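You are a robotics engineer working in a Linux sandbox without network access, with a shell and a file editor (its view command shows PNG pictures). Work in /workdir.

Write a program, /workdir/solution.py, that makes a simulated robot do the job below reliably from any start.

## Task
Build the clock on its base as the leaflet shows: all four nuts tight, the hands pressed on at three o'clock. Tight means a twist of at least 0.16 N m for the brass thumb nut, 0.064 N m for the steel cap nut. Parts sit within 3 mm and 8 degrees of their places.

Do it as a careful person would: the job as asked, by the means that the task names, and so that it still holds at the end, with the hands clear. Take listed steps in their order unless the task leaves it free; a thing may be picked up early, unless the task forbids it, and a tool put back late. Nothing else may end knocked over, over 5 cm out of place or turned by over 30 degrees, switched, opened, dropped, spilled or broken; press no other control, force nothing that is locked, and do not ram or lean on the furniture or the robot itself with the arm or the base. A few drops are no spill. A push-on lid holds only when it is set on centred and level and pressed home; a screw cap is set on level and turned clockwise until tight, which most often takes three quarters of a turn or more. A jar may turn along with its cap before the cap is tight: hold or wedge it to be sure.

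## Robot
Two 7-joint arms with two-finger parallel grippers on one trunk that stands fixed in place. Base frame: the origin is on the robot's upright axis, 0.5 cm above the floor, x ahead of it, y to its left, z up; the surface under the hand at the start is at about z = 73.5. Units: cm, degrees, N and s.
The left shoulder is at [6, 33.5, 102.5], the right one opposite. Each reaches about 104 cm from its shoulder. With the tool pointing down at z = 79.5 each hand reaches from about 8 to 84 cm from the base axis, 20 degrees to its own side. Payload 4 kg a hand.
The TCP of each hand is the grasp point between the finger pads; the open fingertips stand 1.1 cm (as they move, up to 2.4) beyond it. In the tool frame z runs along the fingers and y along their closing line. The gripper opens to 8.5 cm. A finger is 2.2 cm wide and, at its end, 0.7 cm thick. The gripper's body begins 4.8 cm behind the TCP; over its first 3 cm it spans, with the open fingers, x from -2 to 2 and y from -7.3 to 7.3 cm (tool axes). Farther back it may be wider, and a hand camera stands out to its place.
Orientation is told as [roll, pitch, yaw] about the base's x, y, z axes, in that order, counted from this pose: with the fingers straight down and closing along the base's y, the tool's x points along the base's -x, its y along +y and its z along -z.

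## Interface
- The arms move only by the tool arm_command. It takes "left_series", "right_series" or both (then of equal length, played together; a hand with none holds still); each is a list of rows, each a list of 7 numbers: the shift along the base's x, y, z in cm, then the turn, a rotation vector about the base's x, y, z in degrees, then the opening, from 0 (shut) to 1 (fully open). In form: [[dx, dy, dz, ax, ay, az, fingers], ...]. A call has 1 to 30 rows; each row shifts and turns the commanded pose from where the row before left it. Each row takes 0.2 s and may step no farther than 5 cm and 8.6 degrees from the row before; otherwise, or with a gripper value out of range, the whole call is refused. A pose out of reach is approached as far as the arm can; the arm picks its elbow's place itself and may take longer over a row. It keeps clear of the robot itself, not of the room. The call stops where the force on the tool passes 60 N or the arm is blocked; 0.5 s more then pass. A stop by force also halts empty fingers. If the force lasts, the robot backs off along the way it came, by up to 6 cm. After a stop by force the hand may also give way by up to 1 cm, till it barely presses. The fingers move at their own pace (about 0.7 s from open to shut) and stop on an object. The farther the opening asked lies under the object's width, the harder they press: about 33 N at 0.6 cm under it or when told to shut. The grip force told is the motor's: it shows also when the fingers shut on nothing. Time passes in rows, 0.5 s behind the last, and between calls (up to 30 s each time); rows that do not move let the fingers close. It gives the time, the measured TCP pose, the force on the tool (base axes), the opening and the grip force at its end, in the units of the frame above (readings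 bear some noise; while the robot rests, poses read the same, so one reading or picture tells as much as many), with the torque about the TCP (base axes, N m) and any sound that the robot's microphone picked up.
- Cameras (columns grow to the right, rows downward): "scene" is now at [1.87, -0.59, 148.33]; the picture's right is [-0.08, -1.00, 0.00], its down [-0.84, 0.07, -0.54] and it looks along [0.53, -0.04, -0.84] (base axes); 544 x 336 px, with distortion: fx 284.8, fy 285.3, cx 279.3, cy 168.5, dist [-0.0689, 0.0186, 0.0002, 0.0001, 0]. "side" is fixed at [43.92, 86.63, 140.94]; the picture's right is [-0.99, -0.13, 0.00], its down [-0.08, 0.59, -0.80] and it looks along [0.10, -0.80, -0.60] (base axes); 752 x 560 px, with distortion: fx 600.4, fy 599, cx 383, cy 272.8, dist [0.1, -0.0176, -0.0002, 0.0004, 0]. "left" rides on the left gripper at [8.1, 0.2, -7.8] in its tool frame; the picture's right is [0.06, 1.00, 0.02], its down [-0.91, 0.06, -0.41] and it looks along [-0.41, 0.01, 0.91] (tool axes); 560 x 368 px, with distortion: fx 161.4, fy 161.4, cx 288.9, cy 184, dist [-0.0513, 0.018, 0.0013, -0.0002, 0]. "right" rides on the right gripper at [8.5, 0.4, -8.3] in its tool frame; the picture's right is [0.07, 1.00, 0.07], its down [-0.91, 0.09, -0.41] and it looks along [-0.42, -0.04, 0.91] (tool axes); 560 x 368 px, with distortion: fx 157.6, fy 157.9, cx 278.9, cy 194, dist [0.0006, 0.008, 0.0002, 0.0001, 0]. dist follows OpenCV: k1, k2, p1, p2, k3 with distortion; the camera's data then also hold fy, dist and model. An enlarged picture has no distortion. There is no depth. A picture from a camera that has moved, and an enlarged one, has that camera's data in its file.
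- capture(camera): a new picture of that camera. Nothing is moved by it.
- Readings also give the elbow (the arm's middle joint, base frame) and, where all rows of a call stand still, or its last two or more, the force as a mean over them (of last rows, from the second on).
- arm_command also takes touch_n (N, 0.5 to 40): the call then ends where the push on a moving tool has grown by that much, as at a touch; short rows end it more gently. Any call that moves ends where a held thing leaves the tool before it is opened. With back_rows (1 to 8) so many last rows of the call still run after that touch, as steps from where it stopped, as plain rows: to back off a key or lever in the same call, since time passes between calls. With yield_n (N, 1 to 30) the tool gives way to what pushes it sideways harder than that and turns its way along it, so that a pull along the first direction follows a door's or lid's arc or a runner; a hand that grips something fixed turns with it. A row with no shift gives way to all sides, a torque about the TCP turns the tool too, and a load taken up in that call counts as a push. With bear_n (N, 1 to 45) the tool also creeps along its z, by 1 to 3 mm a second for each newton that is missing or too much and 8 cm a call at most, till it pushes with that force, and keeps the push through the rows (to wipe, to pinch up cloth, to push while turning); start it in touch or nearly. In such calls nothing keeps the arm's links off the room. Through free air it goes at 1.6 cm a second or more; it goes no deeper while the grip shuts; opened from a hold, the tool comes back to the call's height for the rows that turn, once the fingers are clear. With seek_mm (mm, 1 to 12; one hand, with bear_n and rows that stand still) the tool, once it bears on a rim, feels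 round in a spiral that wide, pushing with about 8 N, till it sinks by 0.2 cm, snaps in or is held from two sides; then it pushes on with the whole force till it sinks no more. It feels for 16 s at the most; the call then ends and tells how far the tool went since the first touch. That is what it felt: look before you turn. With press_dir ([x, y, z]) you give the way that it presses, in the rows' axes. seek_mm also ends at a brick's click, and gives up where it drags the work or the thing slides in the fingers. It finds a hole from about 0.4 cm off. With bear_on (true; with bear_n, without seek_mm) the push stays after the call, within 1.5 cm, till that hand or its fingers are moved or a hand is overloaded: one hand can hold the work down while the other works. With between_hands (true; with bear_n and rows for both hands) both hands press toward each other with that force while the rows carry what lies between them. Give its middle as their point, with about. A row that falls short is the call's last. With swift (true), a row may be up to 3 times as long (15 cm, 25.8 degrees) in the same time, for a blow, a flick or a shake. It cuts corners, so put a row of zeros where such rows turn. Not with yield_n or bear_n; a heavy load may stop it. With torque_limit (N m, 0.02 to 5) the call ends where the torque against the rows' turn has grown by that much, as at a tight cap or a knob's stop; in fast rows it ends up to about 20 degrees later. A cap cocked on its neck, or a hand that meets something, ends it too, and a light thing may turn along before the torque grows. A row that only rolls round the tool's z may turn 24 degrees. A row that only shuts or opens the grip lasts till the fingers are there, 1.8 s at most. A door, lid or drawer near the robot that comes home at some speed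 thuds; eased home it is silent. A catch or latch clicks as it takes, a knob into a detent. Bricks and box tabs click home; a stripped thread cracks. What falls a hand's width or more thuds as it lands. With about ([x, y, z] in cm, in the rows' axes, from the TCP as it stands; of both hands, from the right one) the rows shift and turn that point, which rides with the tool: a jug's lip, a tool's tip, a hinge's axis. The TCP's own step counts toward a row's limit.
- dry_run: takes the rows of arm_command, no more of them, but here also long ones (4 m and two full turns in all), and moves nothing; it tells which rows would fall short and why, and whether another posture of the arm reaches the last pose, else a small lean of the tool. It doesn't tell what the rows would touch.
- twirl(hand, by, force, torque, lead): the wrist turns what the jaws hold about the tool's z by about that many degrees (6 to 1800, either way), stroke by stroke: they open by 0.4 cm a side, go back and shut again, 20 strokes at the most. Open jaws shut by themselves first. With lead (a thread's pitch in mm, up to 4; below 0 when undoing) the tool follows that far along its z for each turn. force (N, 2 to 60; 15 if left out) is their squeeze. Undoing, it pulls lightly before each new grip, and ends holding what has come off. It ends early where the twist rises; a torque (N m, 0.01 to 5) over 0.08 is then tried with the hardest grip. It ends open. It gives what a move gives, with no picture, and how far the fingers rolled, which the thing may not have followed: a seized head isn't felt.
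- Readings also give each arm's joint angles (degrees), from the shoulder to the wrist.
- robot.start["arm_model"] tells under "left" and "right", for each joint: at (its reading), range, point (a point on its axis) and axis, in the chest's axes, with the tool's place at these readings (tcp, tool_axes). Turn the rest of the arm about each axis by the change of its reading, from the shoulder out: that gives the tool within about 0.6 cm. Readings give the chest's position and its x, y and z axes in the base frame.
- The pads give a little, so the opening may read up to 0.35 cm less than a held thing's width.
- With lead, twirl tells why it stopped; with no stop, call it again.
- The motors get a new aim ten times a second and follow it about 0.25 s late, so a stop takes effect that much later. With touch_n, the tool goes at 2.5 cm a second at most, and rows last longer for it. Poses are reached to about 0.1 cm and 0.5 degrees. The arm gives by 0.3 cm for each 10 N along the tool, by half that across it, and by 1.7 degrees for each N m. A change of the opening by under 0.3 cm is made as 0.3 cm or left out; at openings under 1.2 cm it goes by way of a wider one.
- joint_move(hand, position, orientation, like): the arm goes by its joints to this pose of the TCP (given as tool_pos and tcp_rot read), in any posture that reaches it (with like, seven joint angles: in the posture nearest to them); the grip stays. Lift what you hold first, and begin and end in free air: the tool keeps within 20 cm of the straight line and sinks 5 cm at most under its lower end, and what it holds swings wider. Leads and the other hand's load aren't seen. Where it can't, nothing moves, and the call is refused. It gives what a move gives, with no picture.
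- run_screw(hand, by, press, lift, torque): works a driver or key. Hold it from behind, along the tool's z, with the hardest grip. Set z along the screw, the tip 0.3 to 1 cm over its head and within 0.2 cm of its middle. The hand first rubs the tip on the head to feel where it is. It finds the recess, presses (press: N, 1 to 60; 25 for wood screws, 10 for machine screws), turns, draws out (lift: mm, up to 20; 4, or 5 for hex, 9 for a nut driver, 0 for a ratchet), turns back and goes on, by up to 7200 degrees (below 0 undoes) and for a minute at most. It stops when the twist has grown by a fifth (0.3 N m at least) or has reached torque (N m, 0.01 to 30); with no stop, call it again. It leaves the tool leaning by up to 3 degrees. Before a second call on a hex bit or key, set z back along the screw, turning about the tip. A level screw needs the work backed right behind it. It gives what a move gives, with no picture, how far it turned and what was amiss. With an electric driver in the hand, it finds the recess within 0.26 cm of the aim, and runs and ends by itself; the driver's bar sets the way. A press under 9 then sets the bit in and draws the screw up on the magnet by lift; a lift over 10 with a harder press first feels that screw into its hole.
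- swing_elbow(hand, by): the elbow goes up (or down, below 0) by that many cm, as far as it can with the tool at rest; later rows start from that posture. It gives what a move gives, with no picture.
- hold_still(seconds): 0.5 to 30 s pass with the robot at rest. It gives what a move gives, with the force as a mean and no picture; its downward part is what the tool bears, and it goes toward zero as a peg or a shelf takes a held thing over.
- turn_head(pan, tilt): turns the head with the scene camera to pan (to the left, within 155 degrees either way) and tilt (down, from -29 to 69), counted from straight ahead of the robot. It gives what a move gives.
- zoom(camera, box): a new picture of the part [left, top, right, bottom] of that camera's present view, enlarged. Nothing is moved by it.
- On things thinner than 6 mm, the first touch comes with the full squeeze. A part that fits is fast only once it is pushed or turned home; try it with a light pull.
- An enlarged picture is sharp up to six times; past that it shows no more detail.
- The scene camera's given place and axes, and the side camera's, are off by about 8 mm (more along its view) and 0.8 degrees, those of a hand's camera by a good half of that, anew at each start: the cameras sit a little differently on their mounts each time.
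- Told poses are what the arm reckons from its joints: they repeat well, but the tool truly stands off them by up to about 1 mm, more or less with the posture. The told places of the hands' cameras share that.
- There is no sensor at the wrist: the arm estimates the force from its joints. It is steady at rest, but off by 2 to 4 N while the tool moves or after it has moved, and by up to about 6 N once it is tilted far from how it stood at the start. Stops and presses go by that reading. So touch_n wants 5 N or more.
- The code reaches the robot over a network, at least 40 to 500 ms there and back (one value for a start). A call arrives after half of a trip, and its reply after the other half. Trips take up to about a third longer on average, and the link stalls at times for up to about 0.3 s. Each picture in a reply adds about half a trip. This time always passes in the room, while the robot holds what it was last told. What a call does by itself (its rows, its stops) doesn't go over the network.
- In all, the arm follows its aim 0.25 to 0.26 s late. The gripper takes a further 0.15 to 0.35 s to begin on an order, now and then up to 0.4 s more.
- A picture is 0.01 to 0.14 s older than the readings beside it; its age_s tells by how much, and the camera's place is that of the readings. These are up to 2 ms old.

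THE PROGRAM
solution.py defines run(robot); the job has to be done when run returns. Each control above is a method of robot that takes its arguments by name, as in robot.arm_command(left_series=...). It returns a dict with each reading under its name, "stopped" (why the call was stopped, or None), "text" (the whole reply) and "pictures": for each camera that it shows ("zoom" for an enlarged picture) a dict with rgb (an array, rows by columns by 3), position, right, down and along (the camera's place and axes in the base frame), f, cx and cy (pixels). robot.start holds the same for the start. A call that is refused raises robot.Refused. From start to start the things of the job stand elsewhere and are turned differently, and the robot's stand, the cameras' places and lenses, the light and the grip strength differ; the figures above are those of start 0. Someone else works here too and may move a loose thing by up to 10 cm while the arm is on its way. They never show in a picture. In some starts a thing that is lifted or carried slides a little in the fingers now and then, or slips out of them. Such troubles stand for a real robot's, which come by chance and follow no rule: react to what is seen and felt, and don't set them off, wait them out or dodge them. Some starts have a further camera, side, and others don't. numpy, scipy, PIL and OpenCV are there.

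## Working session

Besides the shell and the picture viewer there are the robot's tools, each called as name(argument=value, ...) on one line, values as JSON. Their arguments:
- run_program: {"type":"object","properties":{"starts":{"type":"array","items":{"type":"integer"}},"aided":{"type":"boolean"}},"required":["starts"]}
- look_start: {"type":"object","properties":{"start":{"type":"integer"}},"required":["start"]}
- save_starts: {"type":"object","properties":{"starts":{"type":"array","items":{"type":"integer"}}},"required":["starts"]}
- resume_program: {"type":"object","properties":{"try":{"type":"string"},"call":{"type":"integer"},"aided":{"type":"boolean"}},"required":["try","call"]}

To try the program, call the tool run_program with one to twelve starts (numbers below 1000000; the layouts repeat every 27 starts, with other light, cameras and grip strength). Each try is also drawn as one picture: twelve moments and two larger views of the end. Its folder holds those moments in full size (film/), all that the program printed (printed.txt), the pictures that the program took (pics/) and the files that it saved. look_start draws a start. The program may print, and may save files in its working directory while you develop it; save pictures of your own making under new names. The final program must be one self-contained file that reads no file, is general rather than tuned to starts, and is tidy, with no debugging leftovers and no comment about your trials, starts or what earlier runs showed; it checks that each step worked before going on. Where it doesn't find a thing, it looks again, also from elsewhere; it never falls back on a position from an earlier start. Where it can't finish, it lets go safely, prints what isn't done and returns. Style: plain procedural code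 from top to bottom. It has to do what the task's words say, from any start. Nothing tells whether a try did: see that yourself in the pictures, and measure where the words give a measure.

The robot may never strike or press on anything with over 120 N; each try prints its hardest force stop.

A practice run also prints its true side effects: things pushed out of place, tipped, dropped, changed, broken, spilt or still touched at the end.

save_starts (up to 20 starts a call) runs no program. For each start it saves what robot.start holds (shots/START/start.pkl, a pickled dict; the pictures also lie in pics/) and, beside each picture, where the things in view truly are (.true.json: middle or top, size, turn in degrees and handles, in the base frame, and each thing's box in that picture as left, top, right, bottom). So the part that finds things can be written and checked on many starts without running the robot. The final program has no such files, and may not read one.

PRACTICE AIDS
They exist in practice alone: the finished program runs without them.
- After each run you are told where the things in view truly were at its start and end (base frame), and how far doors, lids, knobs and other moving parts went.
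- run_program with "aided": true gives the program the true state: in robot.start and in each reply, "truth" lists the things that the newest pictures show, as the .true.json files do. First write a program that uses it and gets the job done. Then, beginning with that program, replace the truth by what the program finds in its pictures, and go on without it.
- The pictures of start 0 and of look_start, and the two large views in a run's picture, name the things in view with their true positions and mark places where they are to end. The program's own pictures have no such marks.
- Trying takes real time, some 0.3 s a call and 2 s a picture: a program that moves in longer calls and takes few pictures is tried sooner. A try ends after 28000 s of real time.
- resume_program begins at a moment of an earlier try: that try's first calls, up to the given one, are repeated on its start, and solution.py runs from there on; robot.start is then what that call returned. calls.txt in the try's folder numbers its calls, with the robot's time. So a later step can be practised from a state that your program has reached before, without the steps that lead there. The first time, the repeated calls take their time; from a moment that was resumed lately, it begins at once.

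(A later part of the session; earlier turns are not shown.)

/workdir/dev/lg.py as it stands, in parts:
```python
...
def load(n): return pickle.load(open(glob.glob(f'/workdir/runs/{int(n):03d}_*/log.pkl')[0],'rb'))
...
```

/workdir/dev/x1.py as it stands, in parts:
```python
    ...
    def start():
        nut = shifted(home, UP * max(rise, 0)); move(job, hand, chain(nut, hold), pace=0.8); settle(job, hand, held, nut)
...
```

```bash
cd /workdir && cat src/50_handling.py
```

```text
# ---------------------------------------------------------------- taking a part

LOOSE_DOUBT = [0.2, 0.2, 0.3, 0.03, 0.03, 0.05]


def vantages(job, hand, pose, points, load=NO_LOAD):
    """Tool poses high up and some way off this one, for other lines of sight on the points; the best first."""
    heading = tool_angles(hand, *pose)[0]
    others = [aloft(job, shifted(pose, 9 * about_z(heading + a)[:, 0]), load) for a in (180, 135, 225, 90, 270, 0)]

    def cost(other):
        view = lens(job, hand, other)
        return (max(0.5, strain(hand, *other)) + crowding(room(job.leaflet, other, WIDEST))
                + 3 * screened(job, view, points.mean(0)) - 3 * in_frame(view, points).mean())

    return sorted(others, key=cost)


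def fit(views, kind, starts, doubt):
    """The best fit of a part to the views from several starting poses."""
    form = form_of(kind, starts[0])
    score, pose = best_of(refine(views, form, start, doubt, (6, 4, 3, 2, 1.5, 1.2)) for start in starts)
    steady = steadied(kind, pose, starts[0][1], min(2.5, 4 / GRIPS[kind][0]))
    if steady is not pose:
        score, pose = refine(views, form, steady, [*doubt[:3], 1e-4, 1e-4, doubt[5]])
    return score, by_marks(views[-1], pose, 12) if kind == 'dial' else pose


def outdone(views, kind, score, pose):
    """Whether another part, which looks much like this one, fits better in its place."""
    rivals = [other for group in LOOK_ALIKES if kind in group for other in group if other != kind]
    return any(score < fit(views, other, [backed_off(pose, GRIPS[other][0] - GRIPS[kind][0] + by)
                                          for by in (-0.4, 0, 0.4)], LOOSE_DOUBT)[0] for other in rivals)


def backed_off(pose, by):
    return shifted(pose, -pose[1][:, 2] * by)


def inspect(job, way):
    """Finds the part's exact pose from high up and from just above it; false if it is not where it was."""
    hand, part, kind = way.hand, way.part, way.part.kind
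    planned = chain(way.take, inverse(way.hold))
    job.opening[hand] = WIDEST
    travel(job, hand, vantages(job, hand, way.take, bulk(kind, planned))[0])
    score, pose = spot(look_at(job, hand, bulk(kind, planned), 3), kind, planned, 2.5)
    note('spot', kind, score, off_truth(job, kind, pose))
    if score < 0.2 or lean_of(planned[1]) > 15 and norm(pose[0] - planned[0]) > 1:
        if not part.examined:
            return False
        pose = planned
    high = look_at(job, hand, bulk(kind, pose), 0.8)
    hover = backed_off(shifted(way.take, pose[0] - planned[0]), GRIPS[kind][2] + 2.5)
    job.opening[hand] = way.opening
    travel(job, hand, hover)
    if lower(job, hand, hover[0][2]) > 0.5:
        return False
    low = look_at(job, hand, bulk(kind, shifted(pose, 0.5 * UP)), 1.0)
    top = placed(pose, form_of(kind, pose).edges[:, :3].mean(0))
    rises = np.arange(-0.2, 0.3, 0.1) if part.examined else job.base[0][2] - pose[0][2] + np.arange(-0.2, 1.7, 0.2)
    starts = [shifted(pose, at_height(high, project(high, top), top[2] + rise) - top) for rise in rises]
    score, pose = fit([high, low], kind, starts, LOOSE_DOUBT)
    if outdone([high, low], kind, score, pose):
        note('OUTDONE')
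        return False
    part.pose = nearest_like(kind, pose, planned[1])
    note('inspect', kind, score, off_truth(job, kind, pose), 'lean', lean_of(pose[1]), keep=(kind, pose, job.mounts[hand]))
    score = min(score, agreement(low, form_of(kind, pose), pose))
    confirms = part.examined and norm(pose[0] - planned[0]) < 0.4
    return score > (0.28 if confirms else 0.4) and part.pose[1][:, 0] @ planned[1][:, 0] > 0.97


def holding(job, way):
    return job.opening[way.hand] == 0 and abs(job.reading[way.hand + '_opening'] + 0.05 - way.width) < 0.35


def in_hand(job, way):
    """Looks at the part between the fingers and corrects its pose in the tool's frame; tells whether it is there."""
    kind, now = way.part.kind, tool(job, way.hand)
    if not holding(job, way):
        return False
    pose = chain(now, way.held)
    view = look_at(job, way.hand, bulk(kind, pose), 0.8)
    ahead, turn = np.cross(UP, now[1][:, 1]), 1e-3 if kind == 'anchor' else 0.02
    slides = np.arange(-0.6, 0.7, 0.15)
    score, seen = fit([view], kind, [shifted(pose, ahead * by) for by in slides], [0.1, 0.1, 1e-3, 0.02, 0.02, turn])
    if norm(seen[0] - pose[0]) > 0.13 or score < 0.45:
        _, sunk = fit([view], kind, [shifted(pose, UP * (by - 0.3)) for by in slides],
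                      [0.02, 0.02, 0.3, 0.02, 0.02, turn])
        score, seen = fit([view], kind, [seen, sunk], [0.3, 0.3, 0.3, 0.05, 0.05, turn])
    note('in hand', kind, score, (seen[0] - pose[0]) @ np.column_stack([ahead, now[1][:, 1], UP]), 'lean', lean_of(seen[1]), off_truth(job, kind, seen), job.reading[way.hand + '_opening'], keep=(kind, pose, job.mounts[way.hand], seen))
    if score > 0.3 and lean_of(pose[1]) < 15:
        way.held = chain(inverse(now), nearest_like(kind, seen, pose[1]))
    return score > 0.25


def take(job, way):
    """Grips the part and lifts it; tells whether it came along."""
    hand, at = way.hand, chain(way.part.pose, way.hold)
    move(job, hand, backed_off(at, GRIPS[way.part.kind][2] + 0.8))
    blocked = shift_by(job, hand, at[0] - tool(job, hand)[0], pace=0.4, touch_n=11)
    miss = (at[0] - tool(job, hand)[0]) @ at[1]
    way.held = shifted(inverse(way.hold), miss * [1, 0, 1])
    if not blocked or norm(miss) < 0.2:
        grip(job, hand, 0)
    note('take', way.part.kind, miss, job.reading[hand + '_opening'], bool(blocked))
    if not holding(job, way):
        grip(job, hand, way.opening)
    shift_by(job, hand, 3 * UP, pace=0.75)
    return in_hand(job, way) if way.put else holding(job, way)


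def let_go(job, hand, kind, width):
    grip(job, hand, width + 0.5)
    shift_by(job, hand, UP * (GRIPS[kind][2] + 2.5), pace=1.0)


def lower(job, hand, level, pace=0.5):
    """Lowers the tool to a level, or until what it holds rests on something; gives how far it is still above."""
    stalls = 0
    while stalls < 2:
        above = tool(job, hand)[0][2] - level
        if above < 0.05 or not shift_by(job, hand, -above * UP, pace=pace, touch_n=8):
            break
        stalls += (above - tool(job, hand)[0][2] + level < 0.1) * (1 + (job.reading[hand + '_force'][2] > 3))
    return tool(job, hand)[0][2] - level


def set_down(job, way):
    """Leaves the held part on bare ground, or else where it was taken; gives its pose there."""
    hand, kind = way.hand, way.part.kind
    rest = way.rest or cheapest(ways_to_set_down(job, way.part, hand, way.hold, way.width))[1] or way.take
    travel(job, hand, rest, load_of(kind, way.hold))
    lower(job, hand, rest[0][2] + 1)
    lower(job, hand, rest[0][2] - 0.05, 0.3)
    pose = chain(tool(job, hand), way.held)
    note('set down', tool_angles(hand, *rest), tool(job, hand)[0] - rest[0], 'lean', lean_of(pose[1]), job.reading[hand + '_opening'])
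    let_go(job, hand, kind, way.width + 0.5)
    return pose


# ---------------------------------------------------------------- setting a part on its pin

def seat_of(step):
    return np.array([*PINS[step.pin][:2], step.home]), about_z(step.direction)


def locate_base(job, hand, goal, kind=None, held=None):
    """Finds the base anew from the pins near a tool pose, seen from two places or more."""
    load = load_of(kind, inverse(held)) if held else NO_LOAD
    fitted = [name for name, _ in job.fitted]
    names = ['centre', 'three', 'nine', 'bell'] + ['barrel', 'third', 'escape', 'anchor'] * ('bridge' not in fitted)
    names += ['one', 'five', 'seven', 'eleven'] * ('dial' not in fitted)
    if kind not in ('bridge', 'dial'):
        names = sorted(names, key=lambda name: norm((pin_tip(job.base, name) - goal[0])[:2]))[:6]
    tips = np.array([pin_tip(job.base, name) for name in names])
    first, *others = vantages(job, hand, goal, tips, load)
    sightings = []
    for station in (first, aloft(job, goal, load), *(other for other in others if strain(hand, *other) < np.inf)):
        travel(job, hand, station, load)
        if held and not holding(job, job.way):
            break
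        wide = lens(job, hand)
        free = cdist(project(wide, tips), project(wide, placed(tool(job, hand), load))).min(1) > 12
        sightings += sight_pins(job, hand, job.base, [name for name, seen in zip(names, free) if seen], 0.6)
        if station is not first and len(sightings) >= 4:
            _, base, misses = adjust(sightings, job.mounts[hand], job.base, MOUNT_DOUBT / 1000, [0.5, 0.5, 0.1, 3])
            note('locate', len(sightings), np.percentile(misses, [50, 75, 100]), base[0] - job.base[0], off_truth(job, 'base', base))
            if (misses < 0.1).sum() >= max(4, 0.6 * len(misses)):
                job.base = base
                return True
    return False


def settle(job, hand, held, target, lever=0.0, slack=0.0):
    """Brings the held part right over a pose. The arm leaves out tiny steps, so each rides on a hop."""
    for attempt in range(10):
        now = chain(tool(job, hand), held)
        shift = (target[0] - now[0]) * [1, 1, 0]
        turn = wrap(bearing(target[1][:, 0]) - bearing(now[1][:, 0])) * (lever > 0)
        miss = norm(shift) + abs(np.radians(turn)) * lever / 2
        if miss < 0.025 + 0.005 * attempt + slack:
            break
        gain = 0.5 if attempt and miss < 0.15 else 1
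        goal = chain((now[0] + gain * shift + 0.3 * UP, about_z(gain * turn) @ now[1]), inverse(held))
        if send(job, hand, np.round(rows_through([tool(job, hand), goal, shifted(goal, -0.3 * UP)]) + [STILL], 4)):
            break
    note('settle', attempt, miss, turn)


def thread_on(job, way, tip):
    """Brings the held part to the pose in which it meets the tip of its pin, and onto the pin."""
    hand = way.hand
    for attempt in range(4):
        lower(job, hand, chain(tip, inverse(way.held))[0][2] + 0.3)
        if not in_hand(job, way):
            return False
        settle(job, hand, way.held, tip, {'bridge': 11.8, 'dial': 6.6}.get(way.part.kind, 0))
        level = chain(tip, inverse(way.held))[0][2]
        felt = ''
        if lower(job, hand, level - 0.55, 0.15) > 0.25 and attempt:
            felt = send(job, hand, [STILL] * 3, bear_n=8, seek_mm=3.5, press_dir=[0, 0, -1]) or ''
        depth = level - tool(job, hand)[0][2]
        note('gate', attempt, -depth, job.reading[hand + '_force'])
        if depth > (0.12 if 'two sides' in felt else 0.3):
            return True
        if depth > -0.6:
            way.held = shifted(way.held, tool(job, hand)[1][2] * min(depth + 0.05, 0))
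        shift_by(job, hand, 0.5 * UP)
    return False


def rock(job, way, deg):
    """Rocks the held part about its axis under a light push, so that its holes find their pins."""
    part = chain(tool(job, way.hand), way.held)
    poses = [chain(turned(part, deg * k / 2), inverse(way.held)) for k in (0, 1, 2, 1, 0, -1, -2, -1, 0)]
    send(job, way.hand, rows_through(poses), bear_n=6, press_dir=[0, 0, -1])


def set_on(job, step, way):
    """Threads the held part on its pin and lowers it; false if it is lost on the way or has been lifted off again."""
    hand, kind = way.hand, step.kind
    if not locate_base(job, hand, way.put, kind, way.held) or not in_hand(job, way):
        return False
    seat = nearest_like(kind, chain(job.base, seat_of(step)), chain(way.put, way.held)[1])
    target = leaning(seat, way.hold, way.lean)
    above = aloft(job, chain(target, inverse(way.held)), load_of(kind, inverse(way.held)))
    move(job, hand, above)
    if thread_on(job, way, shifted(target, UP * (step.entry - step.home))):
        level = chain(target, inverse(way.held))[0][2] + (way.drop or -0.1)
        for deg in (1, 1, 1.6, 2.4):
            if lower(job, hand, level, 0.3) < 0.4 or kind not in ('bridge', 'dial'):
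                break
            note('ROCK', tool(job, hand)[0][2] - level)
            rock(job, way, deg)
        note('lowered', tool(job, hand)[0][2] - level, way.drop, job.reading[hand + '_force'], job.reading[hand + '_opening'])
        return True
    for _ in range(3):
        if holding(job, way) and not shift_by(job, hand, UP * (above[0] - tool(job, hand)[0]), 0.5, touch_n=7):
            return False
    return True


def seen_on_pin(views, step, seat):
    """The pose in which the views show the part on its pin, or None."""
    form = SHAPES[step.kind]
    poses = [shifted(turned(seat, turn), UP * rise) for rise in np.arange(0, step.entry - step.home + 0.1, 0.2)
             for turn in (range(-24, 25, 3) if step.kind in POINTERS else [0])]
    starts = ranked((np.mean([search(view, form, pose, 0.1)[0] for view in views]), pose) for pose in poses)
    score, pose = fit(views, step.kind, [pose for _, pose in starts[:12]], [0.05, 0.05, 0.2, 0.02, 0.02, 0.05])
    pose = nearest_like(step.kind, pose, seat[1])
    note('seated', step.kind, len(views), score, pose[0] - seat[0], bearing(pose[1][:, 0] @ seat[1]), 'true', off_truth(None, step.kind, seat))
    return pose if score > 0.3 and norm((pose[0] - seat[0])[:2]) < 0.5 else None


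def check_seat(job, step, rise=0.0):
    """Looks at the part on its pin; gives its pose, if seen, and whether it points right and is `rise` above home."""
    hand, seat = job.at_work, chain(job.base, seat_of(step))
    points = bulk(step.kind, shifted(seat, 0.3 * UP))
    views = [look_at(job, hand, points, 1)]
    move(job, hand, aloft(job, tool(job, hand)))
    job.opening[hand] = WIDEST
    travel(job, hand, vantages(job, hand, tool(job, hand), points)[0])
    for second_look in (False, True):
        views += views_round(job, points, 1.5) if second_look else [look_at(job, hand, points, 1)]
        pose = seen_on_pin(views, step, seat)
        if pose and -0.45 < pose[0][2] - seat[0][2] < rise + 0.27 and abs(bearing(pose[1][:, 0] @ seat[1])) < 4.5:
            return pose, True
    return pose, False


def press_home(job, step, way):
    """Presses a clock hand down by its hub, with the fingertips astride the arbor, until it snaps on."""
    hand, axes = way.hand, way.put[1]
    hub = shifted(chain(job.base, seat_of(step)), UP * (GRIPS[step.kind][0] + 0.45))
    held = np.array([-min(1.1, tool_angles(hand, *way.put)[1] / 8), 0, fingertip(0.7)]), axes.T @ hub[1]
    job.opening[hand] = 2.0
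    travel(job, hand, chain(hub, inverse(held)))
    lower(job, hand, chain(hub, inverse(held))[0][2])
    settle(job, hand, held, hub)
    grip(job, hand, 0.7)
    for force in (12, 22, 32, 40):
        if 'snap' not in job.heard and job.reading[hand + '_opening'] < 1.1:
            shift_by(job, hand, -UP * (0.6 + 0.04 * force), pace=0.15, touch_n=force)
            note('press', force, chain(tool(job, hand), held)[0] - hub[0] + 0.45 * UP, job.heard, job.reading[hand + '_opening'], job.reading[hand + '_force'])
    shift_by(job, hand, 1.2 * UP)
    let_go(job, hand, step.kind, 1.5)
```

```bash
cd /workdir && cat src/60_nuts.py src/70_anchor.py src/90_run.py; cat dev/wrap.py dev/mk.sh dev/n.sh
```

```text
# ---------------------------------------------------------------- nuts

def plan_strokes(job, step):
    """The hand, the hold, and the nut's direction at the start of a stroke with the stroke's length."""
    around, seat = obstacles(job), chain(job.base, seat_of(step))
    ways = []
    for (cost, hold), hand in product(holds(step.kind), SIDE):
        turns = azimuth(hand, seat[0]) + np.arange(153, -154, -9)
        costs = np.array([reach_cost(job, hand, pose, load_of(step.kind, hold))
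                          + crowding(room(around, pose, GRIPS[step.kind][1] + 0.8))
                          for pose in (chain((seat[0], about_z(turn)), hold) for turn in turns)])
        ways += [(cost + costs[first:last + 1].max() + 45 / (last - first) + 0.2 * (hand != job.at_work),
                  (hand, hold, turns[first], turns[first] - turns[last]))
                 for first in range(len(turns)) for last in range(first + 2, len(turns))]
    if cheapest(ways)[0] == np.inf:
        raise GiveUp(f'there is no room to turn the {step.kind}')
    return cheapest(ways)[1]


def twist(job, hand, nut):
    """The torque on the tool about the nut's axis."""
    lever = (tool(job, hand)[0] - nut[0]) / 100
    return job.reading[hand + '_moment'][2] + np.cross(lever, job.reading[hand + '_force'])[2]


def stroke(job, hand, hold, nut, deg, sink):
    """Grips the nut, turns it clockwise, lets go and turns back; gives the twist that letting go took away."""
    pace = 20 if norm(hold[0][:2]) < 0.01 and sink else 8.2

    def arc(start, end):
        return [chain(shifted(turned(nut, -turn), -UP * sink * max(turn, start) / deg), hold)
                for turn in np.linspace(start, end, int(abs(end - start) / pace) + 2)]

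    wide = job.opening[hand]
    settle(job, hand, inverse(hold), nut, slack=0.03)
    job.opening[hand] = 0
    stopped = send(job, hand, [STILL] + rows_through(arc(0, deg)) + [STILL])
    done = tool_angles(hand, *chain(nut, hold))[0] - tool_angles(hand, *tool(job, hand))[0]
    borne = twist(job, hand, nut)
    note('stroke', round(deg), round(done), job.reading[hand + '_opening'], job.reading[hand + '_force'], job.reading[hand + '_grasp_force'])
    grip(job, hand, wide)
    borne -= twist(job, hand, nut)
    note('twist', borne)
    send(job, hand, rows_through([tool(job, hand)] + arc(done, 0)) + [STILL])
    return 0.0 if stopped else borne


def bears_twist(job, hand, hold, nut, length, needed):
    """Turns the nut on in short strokes until it has borne its twist, which peaks where the fingers climb a corner.

    Single readings scatter, so the most promising stroke is repeated and judged by its mean."""
    twists = {deg: [stroke(job, hand, hold, nut, deg, 0)] for deg in np.linspace(min(45, length), 7.5, 6)}
    for _ in range(18):
        deg = max(twists, key=lambda by: np.mean(twists[by][-3:]) + 0.1 / np.sqrt(len(twists[by])))
        twists[deg].append(stroke(job, hand, hold, nut, deg, 0))
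        if np.mean(twists[deg][-3:]) > needed + 0.035:
            return True
    return False


def screw_down(job, step, rise):
    """Runs the nut down by `rise` and tightens it; tells whether it bore its twist."""
    hand, hold, first, length = plan_strokes(job, step)
    note('strokes', hand, tool_angles(hand, *hold)[1], inverse(hold)[0], first, length)
    job.opening[hand] = GRIPS[step.kind][1] + 0.8
    locate_base(job, hand, chain((chain(job.base, seat_of(step))[0], about_z(first)), hold))
    home = chain(job.base, seat_of(step))[0], about_z(first)
    travel(job, hand, chain(home, hold))
    lower(job, hand, chain(home, hold)[0][2] + rise)
    sink = PITCH * length / 360
    for height in np.arange(rise, 0, -sink):
        stroke(job, hand, hold, shifted(home, UP * height), length * min(1.0, height / sink + 0.1), sink)
    tight = bears_twist(job, hand, hold, home, length, TWIST[step.kind])
    let_go(job, hand, step.kind, GRIPS[step.kind][1] + 0.3)
    return tight


def tighten(job, step):
    rise, home = THREAD, False
    for _ in range(3):
        tight = screw_down(job, step, rise)
        pose, home = check_seat(job, step)
        note('TIGHT', tight, home)
        if tight and home:
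            return
        rise = np.clip(pose[0][2] - job.base[0][2] - step.home, 0, THREAD) if pose else 0
    if not home:
        raise GiveUp(f'the {step.kind} does not run down its thread')
    job.faults.append(f'a {step.kind} is as tight as the fingers can make it, but its twist reads too low')


# ---------------------------------------------------------------- the anchor

def anchor_turn(job, seat):
    """By how many degrees the anchor is askew, as its arms on either side of the bridge show."""
    form = SHAPES['anchor arms']
    view = view_from_above(job, placed(seat, [-3, 0, 0]), bulk('anchor arms', seat), 1)
    _, pose = best_of(search(view, form, turned(seat, turn), 0.4, 30) for turn in range(-14, 15, 2))
    score, pose = refine([view], form, pose, [0.1, 0.1, 0.1, 1e-4, 1e-4, 0.05])
    note('ANCHOR', score, bearing(pose[1][:, 0] @ seat[1]), off_truth(job, 'anchor', pose))
    return bearing(pose[1][:, 0] @ seat[1])


def push_anchor(job, seat):
    """Squares the anchor by pushing on the backs of both its arms, with the fingers astride the bridge."""
    around, ways = obstacles(job), []
    for hand, side, tilt, roll in product(SIDE, (1, -1), range(-36, 37, 12), (0, 6, -6)):
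        axes = seat[1] @ tool_axes(90 - 90 * side, tilt, roll)
        pose = placed(seat, [-0.55, 0, -0.1 - abs(roll) / 30]) - axes @ [1.1 * side, 0, fingertip(3.8)], axes
        cost = reach_cost(job, hand, pose, NO_LOAD) + crowding(room(around, pose, 3.8))
        ways.append((cost + abs(tilt) / 12 + abs(roll) / 4, hand, pose))
    cost, hand, pose = cheapest(ways)
    note('PUSH', cost, hand, tool_angles(hand, *pose))
    if cost < np.inf:
        job.opening[hand] = 3.8
        travel(job, hand, pose)
        if lower(job, hand, pose[0][2]) < 0.15:
            shift_by(job, hand, 0.8 * seat[1][:, 0], 0.15, touch_n=10)
            note('pushed', placed(inverse(seat), tool(job, hand)[0]) - placed(inverse(seat), pose[0]), job.reading[hand + '_force'])
            shift_by(job, hand, -0.6 * seat[1][:, 0], 0.15)
        shift_by(job, hand, 5 * UP)


def keep_anchor_straight(job):
    """The anchor turns freely, and work on the clock can jolt it round; tells whether it is straight."""
    seat = chain(job.base, dict(job.fitted)['anchor'])
    for _ in range(2):
        if abs(anchor_turn(job, seat)) < 4.5:
            return True
        push_anchor(job, seat)
    return abs(anchor_turn(job, seat)) < 8


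# ---------------------------------------------------------------- the job

def choose(job, step):
    """The way to take a part for this step to its pin, or else to a better place."""
    if all(part.kind != step.kind for part in job.loose):
        search_for(job, step.kind)
    ways = [plan(job, part, part.pose, step) for part in job.loose if part.kind == step.kind]
    way = min(ways, key=lambda way: way.cost)
    return way if way.cost < np.inf else relay(job, way.part, step)


def bring(job, step):
    """One attempt to fetch a part and leave it on its pin; tells whether it sits there as it should."""
    job.way = way = choose(job, step)
    note('==', step.kind, step.pin, 'direct' if way.put else 'RELAY', way.hand, way.cost, tool_angles(way.hand, *way.take), tool_angles(way.hand, *(way.put or way.rest))[:2], way.width, way.opening)
    job.heard = ''
    arrived = inspect(job, way) and take(job, way) and way.put and set_on(job, step, way)
    job.loose, job.lost_at = [part for part in job.loose if part is not way.part], tool(job, way.hand)[0]
    pose, sits = None, False
    if arrived:
        let_go(job, way.hand, step.kind, way.width)
        pose, sits = check_seat(job, step, THREAD + 0.1 if step.kind in TWIST else 0.3 * (step.kind in HANDS))
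    elif laden(job):
        score, pose = examine(job, step.kind, set_down(job, way))
        pose = pose if score > 0.33 else None
    if pose is None:
        note('LOST', step.kind)
        search_for(job, step.kind)
    elif not sits:
        enter(job, step.kind, pose)
    return sits


def laden(job):
    return job.at_work and job.opening[job.at_work] == 0 and grip(job, job.at_work, 0) > 0.1


def press_on(job, step):
    for _ in range(3):
        if 'snap' not in job.heard:
            press_home(job, step, job.way)
    if 'snap' not in job.heard or not check_seat(job, step)[1]:
        raise GiveUp(f'the {step.kind} is not pressed home')


def prepare(robot):
    job = SimpleNamespace(robot=robot, reading=robot.start, opening=dict.fromkeys(SIDE, WIDEST), at_work=None,
                          mounts={camera: np.zeros(6) for camera in (*SIDE, 'scene')}, ways_round=(0, 180),
                          leaflet=np.zeros((0, 3)), fitted=[], loose=[], faults=[], way=None, heard='')
    job.base = np.array([60, 0, 73.5]), LEVEL
    job.reds = dict.fromkeys(job.mounts, 1.0)
    job.lenses = {hand: camera_of(make_view(robot.start['pictures'][hand], np.zeros(6))) for hand in SIDE}
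    job.brackets = {hand: chain(inverse(tool(job, hand)), job.lenses[hand].told) for hand in SIDE}
    return job


def get_bearings(job):
    for hand in SIDE:
        straighten(job, hand)
    job.base = find_base(job, job.base[0][2])
    job.lost_at = job.base[0]
    survey(job, [])
    for hand in SIDE:
        calibrate(job, hand)
    park(job)
    align_scene_camera(job)
    survey(job, [step.kind for step in STEPS])


def assemble(job):
    for step in STEPS[len(job.fitted):]:
        note('state', len(job.fitted), keep=snapshot(job))
        if not any(bring(job, step) for _ in range(10)):
            raise GiveUp(f'the {step.kind} could not be set on its pin')
        if step.kind in TWIST:
            tighten(job, step)
        if step.kind in HANDS:
            press_on(job, step)
        job.fitted.append((step.kind, seat_of(step)))
        if step.kind in (*TWIST, *HANDS) and not keep_anchor_straight(job) and step is STEPS[-1]:
            job.faults.append('the anchor is askew')


def retire(job):
    """Leaves the hands empty and clear of the work."""
    if laden(job):
        set_down(job, job.way)
    park(job)


def run(robot):
    job = prepare(robot)
    try:
        get_bearings(job)
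        assemble(job)
    except (GiveUp, robot.Refused) as reason:
        job.faults += [str(reason), 'still to be fitted: ' + ', '.join(step.kind for step in STEPS[len(job.fitted):])]
    with suppress(robot.Refused):
        retire(job)
    print('The clock is not finished: ' + '; '.join(job.faults) + '.' if job.faults else 'The clock is built.')


# ======== dev wrapper
import pickle as _pk, traceback as _tb, time as _tm
np.set_printoptions(precision=2, suppress=True, linewidth=200)
_KIND = {'spring barrel':'barrel','centre wheel':'centre wheel','copper third wheel':'third wheel','steel escape wheel':'escape wheel','black anchor':'anchor','clock bell':'bell','small hour wheel':'hour wheel','brass thumb nut':'thumb nut','short hour hand':'hour hand','long minute hand':'minute hand','steel cap nut':'cap nut','brass bridge':'bridge','dial ring':'dial','clock base':'base'}
_NOTES = []; _KEPT = []
def note(*a, keep=None):
    _NOTES.append('#%d t%.0f ' % (LOGGED.n, LOGGED.t) + ' '.join(str(round(float(x), 2) if isinstance(x, (float, np.floating)) else x) for x in a))
    if keep is not None: _KEPT.append((LOGGED.n, a[0], keep))
def _tpose(t):
    k = _KIND[t['name']]; yaw = t['yaw'] + {'anchor': 180, 'minute hand': 90}.get(k, 0); off = {'anchor': .43, 'hour hand': 2.13, 'minute hand': 3.2}.get(k, 0)
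    return np.r_[t['centre'][:2], t['foot_top_z'][0]] - about_z(yaw)[:, 0] * off, yaw, t['tilt']
def off_truth(job, kind, pose):
    T = [_tpose(t) for t in LOGGED.truth if _KIND.get(t['name']) == kind]
    if not T: return '-'
    p, yaw, tilt = min(T, key=lambda t: norm(t[0] - pose[0]))
    return 'off %s %s tilt %s' % (pose[0] - p, round(wrap(bearing(pose[1][:, 0]) - yaw), 1) if len(like_poses(kind, pose)) < 3 else '', tilt)
def snapshot(job):
    d = {k: v for k, v in vars(job).items() if k not in ('robot', 'reading', 'lenses')}
    d['reading'] = {k: v for k, v in job.reading.items() if k not in ('pictures', 'truth')}
    d['lenses'] = {c: SimpleNamespace(**{k: x for k, x in vars(v).items() if k not in ('rgb', 'clear', 'gx', 'gy', 'layers')}) for c, v in job.lenses.items()}
    return _pk.dumps(d)
class _Logged:
    def __init__(s, robot):
        s.r = robot; s.start = robot.start; s.Refused = robot.Refused; s.log = []; s.n = 0; s.t = 0; s.truth = []; s.add('start', {}, robot.start)
    def add(s, name, k, r):
        d = dict(r); d['pictures'] = {c: {a: b for a, b in p.items() if a != 'rgb'} for c, p in r.get('pictures', {}).items()}
        s.log.append((name, k, d)); s.t = r.get('time', s.t)
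        if d['pictures']: s.truth = r.get('truth') or []
    def __getattr__(s, name):
        def f(**k):
            try: r = getattr(s.r, name)(**k)
            except s.Refused as e:
                note('REFUSED', name, e); raise
            s.n += 1; s.add(name, k, r)
            if name not in ('capture', 'zoom'):
                ex = [l[:100] for l in r['text'].split('\n') if not l.startswith(('left_', 'right_', 'time', 'chest', 'head')) and 'joints allow' not in l and 'as was asked' not in l and 'amount asked' not in l]
                if ex: note('  >>', ex)
            return r
        return f
_run = run
def run(robot):
    global LOGGED
    LOGGED = w = _Logged(robot); t = _tm.time(); c = _tm.process_time()
    try: _run(w)
    except Exception: note(_tb.format_exc())
    note('calls', w.n, 'real', round(_tm.time() - t), 'cpu', round(_tm.process_time() - c))
    _pk.dump(w.log, open('log.pkl', 'wb')); _pk.dump(_KEPT, open('kept.pkl', 'wb')); open('notes.txt', 'w').write('\n'.join(_NOTES) + '\n')
#!/bin/bash
# mk.sh            -> dev solution;  mk.sh RUN STEP [extra.py] -> resume version (prints the call number)
cd /workdir
if [ -z "$1" ]; then cat src/*.py dev/wrap.py > solution.py; else
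python3 - "$1" "$2" "$3" <<'P'
import sys; sys.path.insert(0,'/workdir/dev')
from lg import *
import zlib,base64
K=[k for k in pickle.load(open(folder(sys.argv[1])+'/kept.pkl','rb')) if k[1]=='state' and len(pickle.loads(k[2])['fitted'])==int(sys.argv[2].split(':')[0])]
n,_,blob=K[int((sys.argv[2]+':0').split(':')[1])]
s=''.join(open(f).read() for f in sorted(glob.glob('src/*.py')))+(open(sys.argv[3]).read() if sys.argv[3] else '')
s+=f'''
def run(robot):
    import pickle,zlib,base64
    job=SimpleNamespace(**pickle.loads(zlib.decompress(base64.b64decode({base64.b64encode(zlib.compress(blob))!r}))),robot=robot)
    assemble(job); retire(job)
'''+open('dev/wrap.py').read()
open('solution.py','w').write(s); print('resume',os.path.basename(folder(sys.argv[1])),'call',n)
P
fi
python3 -c "import solution"
#!/bin/bash
# n.sh RUN START [grep pattern] [from call] [to call]
awk -v a=${4:-0} -v b=${5:-99999} '/^#/{n=substr($1,2)+0} n>=a&&n<=b' /workdir/runs/$(printf %03d $1)_start$2/notes.txt | grep -E "${3:-.}" | sed -e 's/  */ /g; s/\([^0-9]\)0\./\1./g; s/ t[0-9]* / /' | cut -c1-${W:-140}
```

```bash
cd /workdir && python3 dev/odd.py 25 2>&1 | cut -c1-220 | head -70; dev/n.sh 25 24 | tail -22; ls runs/025_start24 runs/025_start25
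```

```text
14  | dial centre #850 RELAY x.88 again | cap nut centre #1057 reach
15  | anchor anchor #307 seek gate1
16  | cap nut centre #1092 seek gate1
17  | escape wheel escape #230 SLIP LOST x.44 x.18 x.15 x.41 x.1 again
18  | anchor anchor #319 gate1 look2 again
19  | minute hand centre #874 RELAY x.8 again
20  | anchor anchor #312 settle0.15 seek gate1 | hour hand centre #887 gate1 | minute hand centre #944 gate1 | cap nut centre #999 seek gate1
21  | escape wheel escape #232 LOST x.68 again | anchor anchor #332 seek gate1 seek gate2 | cap nut centre #1292 PUSH
22  | third wheel third #194 LOST x.65 again
23  | dial centre #806 ROCK ROCK ROCK ROCK
24  | escape wheel escape #246 LOST x.64 again | anchor anchor #354 gate1 | bridge centre #409 SLIP LOST x.9
25  | barrel barrel #135 LOST x.55 again | centre wheel centre #206 LOST x.1 x.11 reach REFUSED
#389 settle 4 .03 .0
#390 gate 0 -.56 [.1, -.1, .5]
#391 lowered .15 0 [-.8, 1.6, 2.2] 4.81
#397 seated bell 2 .65 [ .07 -.1 .15] .0 true -
#397 state 6
#397 == bridge centre direct left 2.28 [-88.52 . . ] [-100.54 -. ] 2.2 3.6
#399 spot bridge .42 -
#403 inspect bridge .89 - lean .0
#406 take bridge [ .02 .01 -.01] 2.19 False
#408 in hand bridge .83 [-.03 -.05 . ] lean .14 - 2.19
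#409 >> ['stopped in row 6 (left hand): the held thing left the tool; the commanded pose is now the measured o']
#410 LOST bridge
#416 follow .75 [-.02 -.07 .11]
#435 survey hour wheel .75 [63.11 50.99 74.69] -
#435 survey minute hand .82 [ 52.08 -36.36 74.69] -
#435 survey hour hand .84 [ 71.3 -42.19 74.69] -
#435 survey thumb nut .84 [ 56.02 -16.48 74.69] -
#435 survey thumb nut .77 [ 68.64 -15.89 74.69] -
#435 survey thumb nut .61 [75.2 52.32 74.69] -
#435 survey cap nut .69 [ 49.37 -18.63 74.69] -
#442 examine bridge .9 lean .0 gap .6 [55.13 2.93 74.8 ] -
#443 calls 443 real 1142 cpu 195
runs/025_start24:
calls.txt
film
film.png
kept.pkl
log.pkl
notes.txt
pics
printed.txt
solution.py

runs/025_start25:
calls.txt
film
film.png
kept.pkl
log.pkl
notes.txt
pics
printed.txt
solution.py
```

look_start(start=25)

```text
time: 0.0
left_tool_pos: [16.76, 66.23, 108.33]
left_tcp_rot: [0.0, 0.0, 0.0]
left_force: [0.0, 0.0, 0.0]
left_moment: [0.0, 0.0, 0.0]
left_opening: 8.5
left_grasp_force: 0.1
left_joint angles: [-45.2, 5.2, 30.2, 94.8, -2.6, 80.8, -104.3]
left_elbow: [8.39, 36.3, 144.41]
right_tool_pos: [37.62, 1.16, 103.42]
right_tcp_rot: [0.1, -0.1, 0.0]
right_force: [0.0, 0.0, 0.0]
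right_moment: [0.0, 0.0, 0.0]
right_opening: 8.5
right_grasp_force: 0.0
right_joint angles: [46.4, 22.2, -1.0, 80.8, 0.4, 76.9, 132.6]
right_elbow: [17.31, -21.9, 141.39]
chest position: [0.0, -0.0, 102.46]
chest axes: [[1.0, 0.0, 0.0], [0.0, 1.0, 0.0], [0.0, 0.0, 1.0]]
head pan, tilt: [40.9, 51.2]
pictures: runs/026_start25/pics/000_scene.png, runs/026_start25/pics/000_right.png, runs/026_start25/pics/000_left.png, runs/026_start25/pics/000_side.png
```

View /workdir/runs/026_start25/pics/000_scene.png

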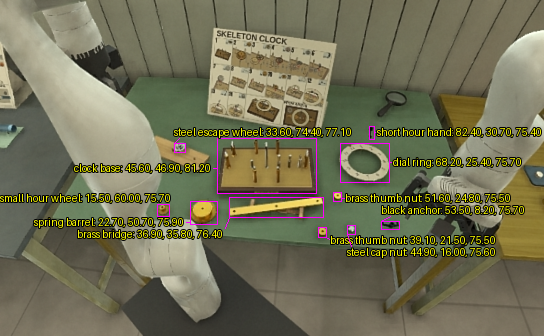

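View /workdir/runs/026_start25/pics/000_side.png

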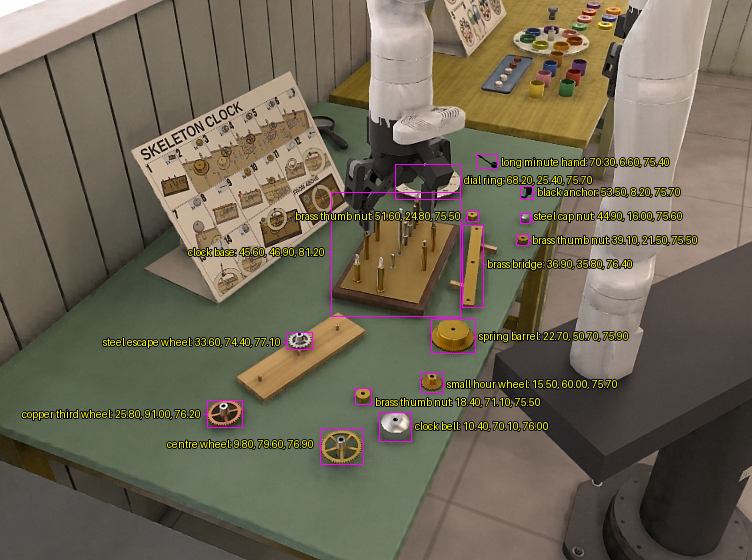

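```bash
cd /workdir && ls shots | sort -n | tr '\n' ' '; python3 - <<'P'
import pickle,glob,json,os,numpy as np
for s in sorted(int(x) for x in os.listdir('shots')):
    d=pickle.load(open(f'shots/{s}/start.pkl','rb'))
    fs=glob.glob(f'shots/{s}/pics/*scene*.true.json')
    T=json.load(open(fs[0]))
    T=T if isinstance(T,list) else T.get('things',T)
    b=[t for t in T if t['name']=='clock base'][0]
    l=[t for t in T if 'leaflet' in t['name']]
    print(s,s%27,[k for k in d if 'head' in k and 0] or '',d['head pan, tilt'],np.round(b['centre'],1),b['yaw'],[(np.round(t['centre'][:2]),t['yaw']) for t in l][:1],d['left_tool_pos'],d['right_tool_pos'])
P
```

```text
0 1 2 3 4 5 6 7 8 9 10 11 12 13 0 0  [-4.5, 57.6] [52.3 -4.9 79.8] 92.0 [] [52.37, 14.57, 99.4] [47.82, -25.81, 99.67]
1 1  [6.3, 50.9] [67.3 13.9 79.7] -73.0 [] [44.57, 31.12, 107.35] [52.3, -14.69, 101.54]
2 2  [-3.3, 47.6] [ 73.5 -14.8  80.5] -86.0 [] [45.42, 6.88, 106.48] [48.11, -44.13, 99.13]
3 3  [-4.0, 49.2] [73.8 -4.5 80.1] -103.0 [] [43.65, 14.31, 105.1] [47.35, -26.75, 108.4]
4 4  [10.3, 50.3] [65.3 19.1 80.8] -78.0 [] [43.62, 42.28, 106.57] [37.4, -3.79, 109.87]
5 5  [-2.9, 49.1] [78.2 -9.7 81.2] -112.0 [] [43.46, 14.98, 106.19] [47.18, -26.96, 106.02]
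6 6  [20.8, 46.7] [65.7 13.3 79.5] -68.0 [] [48.19, 40.17, 103.93] [52.92, -12.42, 99.06]
7 7  [9.8, 48.4] [73.3 15.1 79.4] -64.0 [] [48.69, 34.85, 104.21] [51.42, -17.7, 98.26]
8 8  [-4.1, 50.3] [66.2 -2.3 80.5] -68.0 [] [47.87, 25.77, 108.96] [44.75, -10.57, 109.36]
9 9  [16.9, 51.5] [67.3 21.4 81.2] -69.0 [] [51.2, 36.28, 101.7] [44.52, -11.52, 106.29]
10 10  [-3.0, 49.6] [70.6 -6.  80. ] -83.0 [] [52.72, 13.04, 99.75] [55.25, -39.6, 102.13]
11 11  [-8.3, 51.1] [65.7 -9.9 80.3] -103.0 [] [45.02, 9.21, 105.78] [45.53, -29.74, 107.9]
12 12  [8.2, 50.4] [67.   9.4 80.6] -79.0 [] [51.24, 18.07, 103.62] [42.87, -16.62, 106.31]
13 13  [2.1, 51.2] [68.9  3.5 80.9] -98.0 [] [39.92, 22.8, 109.56] [44.36, -12.3, 109.36]
```

```bash
cd /workdir && W=170 dev/n.sh 25 25 | grep -v survey | head -70; dev/n.sh 25 25 survey 0 135; cat dev/env.py dev/lg.py
```

```text
#22 calibrate left 10 [-.03 .01 -. -.25 -.14 -.03] [45.96 47.07 74.5 ] [.01 .06]
#30 calibrate left 10 [-.24 .07 .09 -.26 -.34 .11] [45.79 46.84 74.43] [.01 .02]
#38 calibrate left 12 [-.43 .07 -.48 -.25 -.39 .53] [45.58 46.91 75. ] [.01 .02]
#46 calibrate left 11 [-.43 .09 -.49 -.23 -.4 .53] [45.58 46.91 75.01] [.01 .02]
#54 calibrate left 11 [-.42 .09 -.5 -.22 -.44 .57] [45.58 46.91 75.03] [.01 .02]
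#66 calibrate right 7 [ .01 .01 -.01 -.45 .11 . ] [45.85 46.99 74.6 ] [.01 .01]
#76 calibrate right 12 [ .08 .16 .05 -.48 .19 -.15] [45.59 47.07 74.59] [.01 .01]
#86 calibrate right 11 [ .19 .21 -.2 -.54 .2 -.02] [45.58 46.95 74.84] [.01 .02]
#93 calibrate right 10 [ .21 .15 -.23 -.55 .14 -.14] [45.6 46.97 74.88] [.02 .03]
#100 calibrate right 10 [ .23 .15 -.24 -.57 .11 -.13] [45.61 46.96 74.9 ] [.02 .03]
#129 state 0
#129 == barrel barrel direct left 3.58 [180. 12. .] [-99.46 12. ] 5.45 6.85
#131 spot barrel .61 -
#135 inspect barrel .37 - lean .0
#135 LOST barrel
#139 follow .83 [ .02 .04 -.03]
#169 examine barrel .55 lean .0 gap .17 [27.44 57.23 75.07] -
#169 == barrel barrel direct left 1.49 [70.01 -. . ] [ .54 -. ] 5.45 6.85
#171 spot barrel .56 -
#175 inspect barrel .7 - lean .0
#178 take barrel [-.05 -.07 .02] 5.32 False
#180 in hand barrel .74 [ .04 -.02 -. ] lean .22 - 5.32
#190 locate 8 [.01 .02 .03] [-.02 -.03 .11] -
#191 in hand barrel .74 [-.07 -.02 . ] lean .42 - 5.32
#194 in hand barrel .71 [-.01 -.01 . ] lean .28 - 5.32
#196 settle 2 .02 -.0
#197 gate 0 -.57 [-.2, -.6, -.9]
#198 lowered .14 0 [.7, 1.2, 3.5] 5.32
#204 seated barrel 2 .57 [ .02 -.02 .04] .0 true -
#204 state 1
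#204 == centre wheel centre direct left 1.68 [50. -. .] [40.45 -. ] 1.25 2.65
#206 spot centre wheel .0 -
#206 LOST centre wheel
#210 follow .83 [ .07 .09 -.15]
#240 examine centre wheel .1 lean 45.27 gap 1.23 [40.36 39.22 76.47] -
#246 examine centre wheel .11 lean 143.66 gap .62 [38.29 42.75 79.34] -
#247 >> ['right hand out of reach, approached as far as the arm can: row 9 (row 9: the arm would meet the othe']
#250 REFUSED arm_command row 2 steps farther than a row can; nothing moved
#251 calls 251 real 794 cpu 167
#129 survey barrel .69 [22.61 50.63 74.9 ] -
#129 survey hour wheel .56 [15.45 60.02 74.9 ] -
#129 survey minute hand .72 [66.82 6.58 74.9 ] -
#129 survey hour hand .79 [84.43 31.62 74.9 ] -
#129 survey anchor .73 [52.92 7.95 74.9 ] -
#129 survey thumb nut .89 [38.89 21.48 74.9 ] -
#129 survey thumb nut .85 [51.49 24.79 74.9 ] -
#129 survey bell .29 [56.68 52.53 74.9 ] -
#129 survey cap nut .74 [44.63 15.95 74.9 ] -
import sys,glob,time; sys.path.insert(0,'/workdir/dev')
from lg import *
for _f in sorted(glob.glob('/workdir/src/*.py')): exec(compile(open(_f).read(),_f,'exec'),globals())
np.set_printoptions(precision=3,suppress=True,linewidth=200)
Z6=np.zeros(6)
KIND={'spring barrel':'barrel','centre wheel':'centre wheel','copper third wheel':'third wheel','steel escape wheel':'escape wheel','black anchor':'anchor','clock bell':'bell','small hour wheel':'hour wheel','brass thumb nut':'thumb nut','short hour hand':'hour hand','long minute hand':'minute hand','steel cap nut':'cap nut','brass bridge':'bridge','dial ring':'dial','clock base':'base'}
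def tpose(t):
    k=KIND[t['name']]; yaw=t['yaw']+{'anchor':180,'minute hand':90}.get(k,0); off={'anchor':.43,'hour hand':2.13,'minute hand':3.2}.get(k,0)
    return np.r_[t['centre'][:2],t['foot_top_z'][0]]-about_z(yaw)[:,0]*off,about_z(yaw)
def crop(v,Es,P,half,size=200):
    c=project(v,P); sc=size/2/(half*pixels_per_cm(v,P)); M=np.array([[sc,0,size/2-sc*c[0]],[0,sc,size/2-sc*c[1]]])
    im=cv2.warpAffine((v.rgb*(.6+.4*v.clear[...,None])+(1-v.clear[...,None])*[0,0,60]).astype(np.uint8),M,(size,size),flags=cv2.INTER_CUBIC)
    for E in Es:
        for u in project(v,E[:,:3])*sc+M[:,2]:
            x,y=int(round(u[0])),int(round(u[1]))
            if 0<=x<size and 0<=y<size: im[y,x]=(255,0,255)
    return im
def draw(v,Es):
    im=(v.rgb*(.6+.4*v.clear[...,None])+(1-v.clear[...,None])*[0,0,60]).astype(np.uint8)
    for E in Es:
        for u in project(v,E[:,:3]):
            x,y=int(round(u[0])),int(round(u[1]))
            if 0<=x<im.shape[1] and 0<=y<im.shape[0]: im[y:y+2,x:x+1]=(255,0,255)
    return im
def reading_at(L,i):
    while not(isinstance(L[i][2],dict) and 'left_tool_pos' in L[i][2]): i-=1
    return L[i][2]
def view_at(L,i,mount=Z6):
    cam=L[i][1]['camera']; r=reading_at(L,i)
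    return make_view(pic(L[i]),mount,[placed(tool(SimpleNamespace(reading=r),cam),c*[1,sd,1]) for c in gripper_solids(r[cam+'_opening'])[:4] for sd in (-1,1)] if cam in SIDE else ())

def note(*a): print(*a)
def off_truth(*a): return ''
def kept(run): return pickle.load(open(folder(run)+'/kept.pkl','rb'))
def inspections(runs,kinds=None):
    for run in runs:
        L=calls(run)
        for n,tag,k in kept(run):
            if tag=='inspect' and (kinds is None or k[0] in kinds):
                idx=[i for i in range(n+1) if L[i][0] in('zoom','capture')][-2:]
                T=[tpose(t) for i in idx for t in L[i][2].get('truth',[]) if KIND.get(t['name'])==k[0]]
                yield SimpleNamespace(run=run,n=n,kind=k[0],pose=k[1],views=[view_at(L,i,k[2]) for i in idx],true=min(T,key=lambda t:norm(t[0]-k[1][0])) if T else None)
import pickle,sys,glob,os,numpy as np
from PIL import Image, ImageDraw
def load(n): return pickle.load(open(glob.glob(f'/workdir/runs/{int(n):03d}_*/log.pkl')[0],'rb'))
def folder(run):
    a,_,b=str(run).partition('_'); return sorted(glob.glob(f'/workdir/runs/{int(a):03d}_start{b or "*"}'))[0]
class Pic(dict):
    def __missing__(s,k):
        if k=='rgb': return np.array(Image.open(s['file']).convert('RGB'))
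        raise KeyError(k)
def calls(run):
    d=folder(run); L=pickle.load(open(d+'/log.pkl','rb')); files=sorted(glob.glob(d+'/pics/*.png'),key=lambda f:int(os.path.basename(f).split('_')[0]))
    need=[(i,c) for i,(n,k,r) in enumerate(L) if i and isinstance(r,dict) for c in r['pictures']]
    for (i,c),f in zip(need[::-1],files[::-1]):
        assert f.endswith(c+'.png'),(i,c,f)
        L[i][2]['pictures'][c]=Pic(L[i][2]['pictures'][c],file=f)
    for c in L[0][2]['pictures']: L[0][2]['pictures'][c]=Pic(L[0][2]['pictures'][c],file=f'{d}/pics/000_{c}.png')
    return L
def sheet(ims,out='/tmp/a.png',cols=3,scale=1,labels=None):
    ims=[Image.fromarray(i) for i in ims]
    if scale!=1: ims=[i.resize((int(i.width*scale),int(i.height*scale)),Image.LANCZOS) for i in ims]
    w=max(i.width for i in ims);h=max(i.height for i in ims)
    M=Image.new('RGB',(w*min(cols,len(ims)),h*((len(ims)+cols-1)//cols)))
    for k,i in enumerate(ims):
        i=i.convert('RGB')
        if labels: ImageDraw.Draw(i).text((3,3),str(labels[k]),fill=(255,255,0))
        M.paste(i,((k%cols)*w,(k//cols)*h))
    M.save(out)
def pic(c): return next(iter(c[2]['pictures'].values()))
if __name__=='__main__':
    L=calls(sys.argv[1]); idx=[]
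    for a in sys.argv[2].split(','):
        lo,_,hi=a.partition('-'); idx+=[i for i in range(int(lo),min(len(L),int(hi or lo)+1)) if isinstance(L[i][2],dict) and L[i][2]['pictures']]
    sheet([pic(L[i])['rgb'] for i in idx],'/tmp/a.png',int(sys.argv[3]) if len(sys.argv)>3 else 3,float(sys.argv[4]) if len(sys.argv)>4 else 1,idx)
```

save_starts(starts=[14,15,16,17,18,19,20,21,22,23,24,25])

```text
shots/14: start.pkl, pics/000_scene.true.json, pics/000_right.true.json, pics/000_left.true.json, pics/000_side.true.json
shots/15: start.pkl, pics/000_scene.true.json, pics/000_right.true.json, pics/000_left.true.json, pics/000_side.true.json
shots/16: start.pkl, pics/000_scene.true.json, pics/000_right.true.json, pics/000_left.true.json, pics/000_side.true.json
shots/17: start.pkl, pics/000_scene.true.json, pics/000_right.true.json, pics/000_left.true.json, pics/000_side.true.json
shots/18: start.pkl, pics/000_scene.true.json, pics/000_right.true.json, pics/000_left.true.json, pics/000_side.true.json
shots/19: start.pkl, pics/000_scene.true.json, pics/000_right.true.json, pics/000_left.true.json, pics/000_side.true.json
shots/20: start.pkl, pics/000_scene.true.json, pics/000_right.true.json, pics/000_left.true.json, pics/000_side.true.json
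shots/21: start.pkl, pics/000_scene.true.json, pics/000_right.true.json, pics/000_left.true.json, pics/000_side.true.json
shots/22: start.pkl, pics/000_scene.true.json, pics/000_right.true.json, pics/000_left.true.json, pics/000_side.true.json
shots/23: start.pkl, pics/000_scene.true.json, pics/000_right.true.json, pics/000_left.true.json, pics/000_side.true.json
shots/24: start.pkl, pics/000_scene.true.json, pics/000_right.true.json, pics/000_left.true.json, pics/000_side.true.json
shots/25: start.pkl, pics/000_scene.true.json, pics/000_right.true.json, pics/000_left.true.json, pics/000_side.true.json
```

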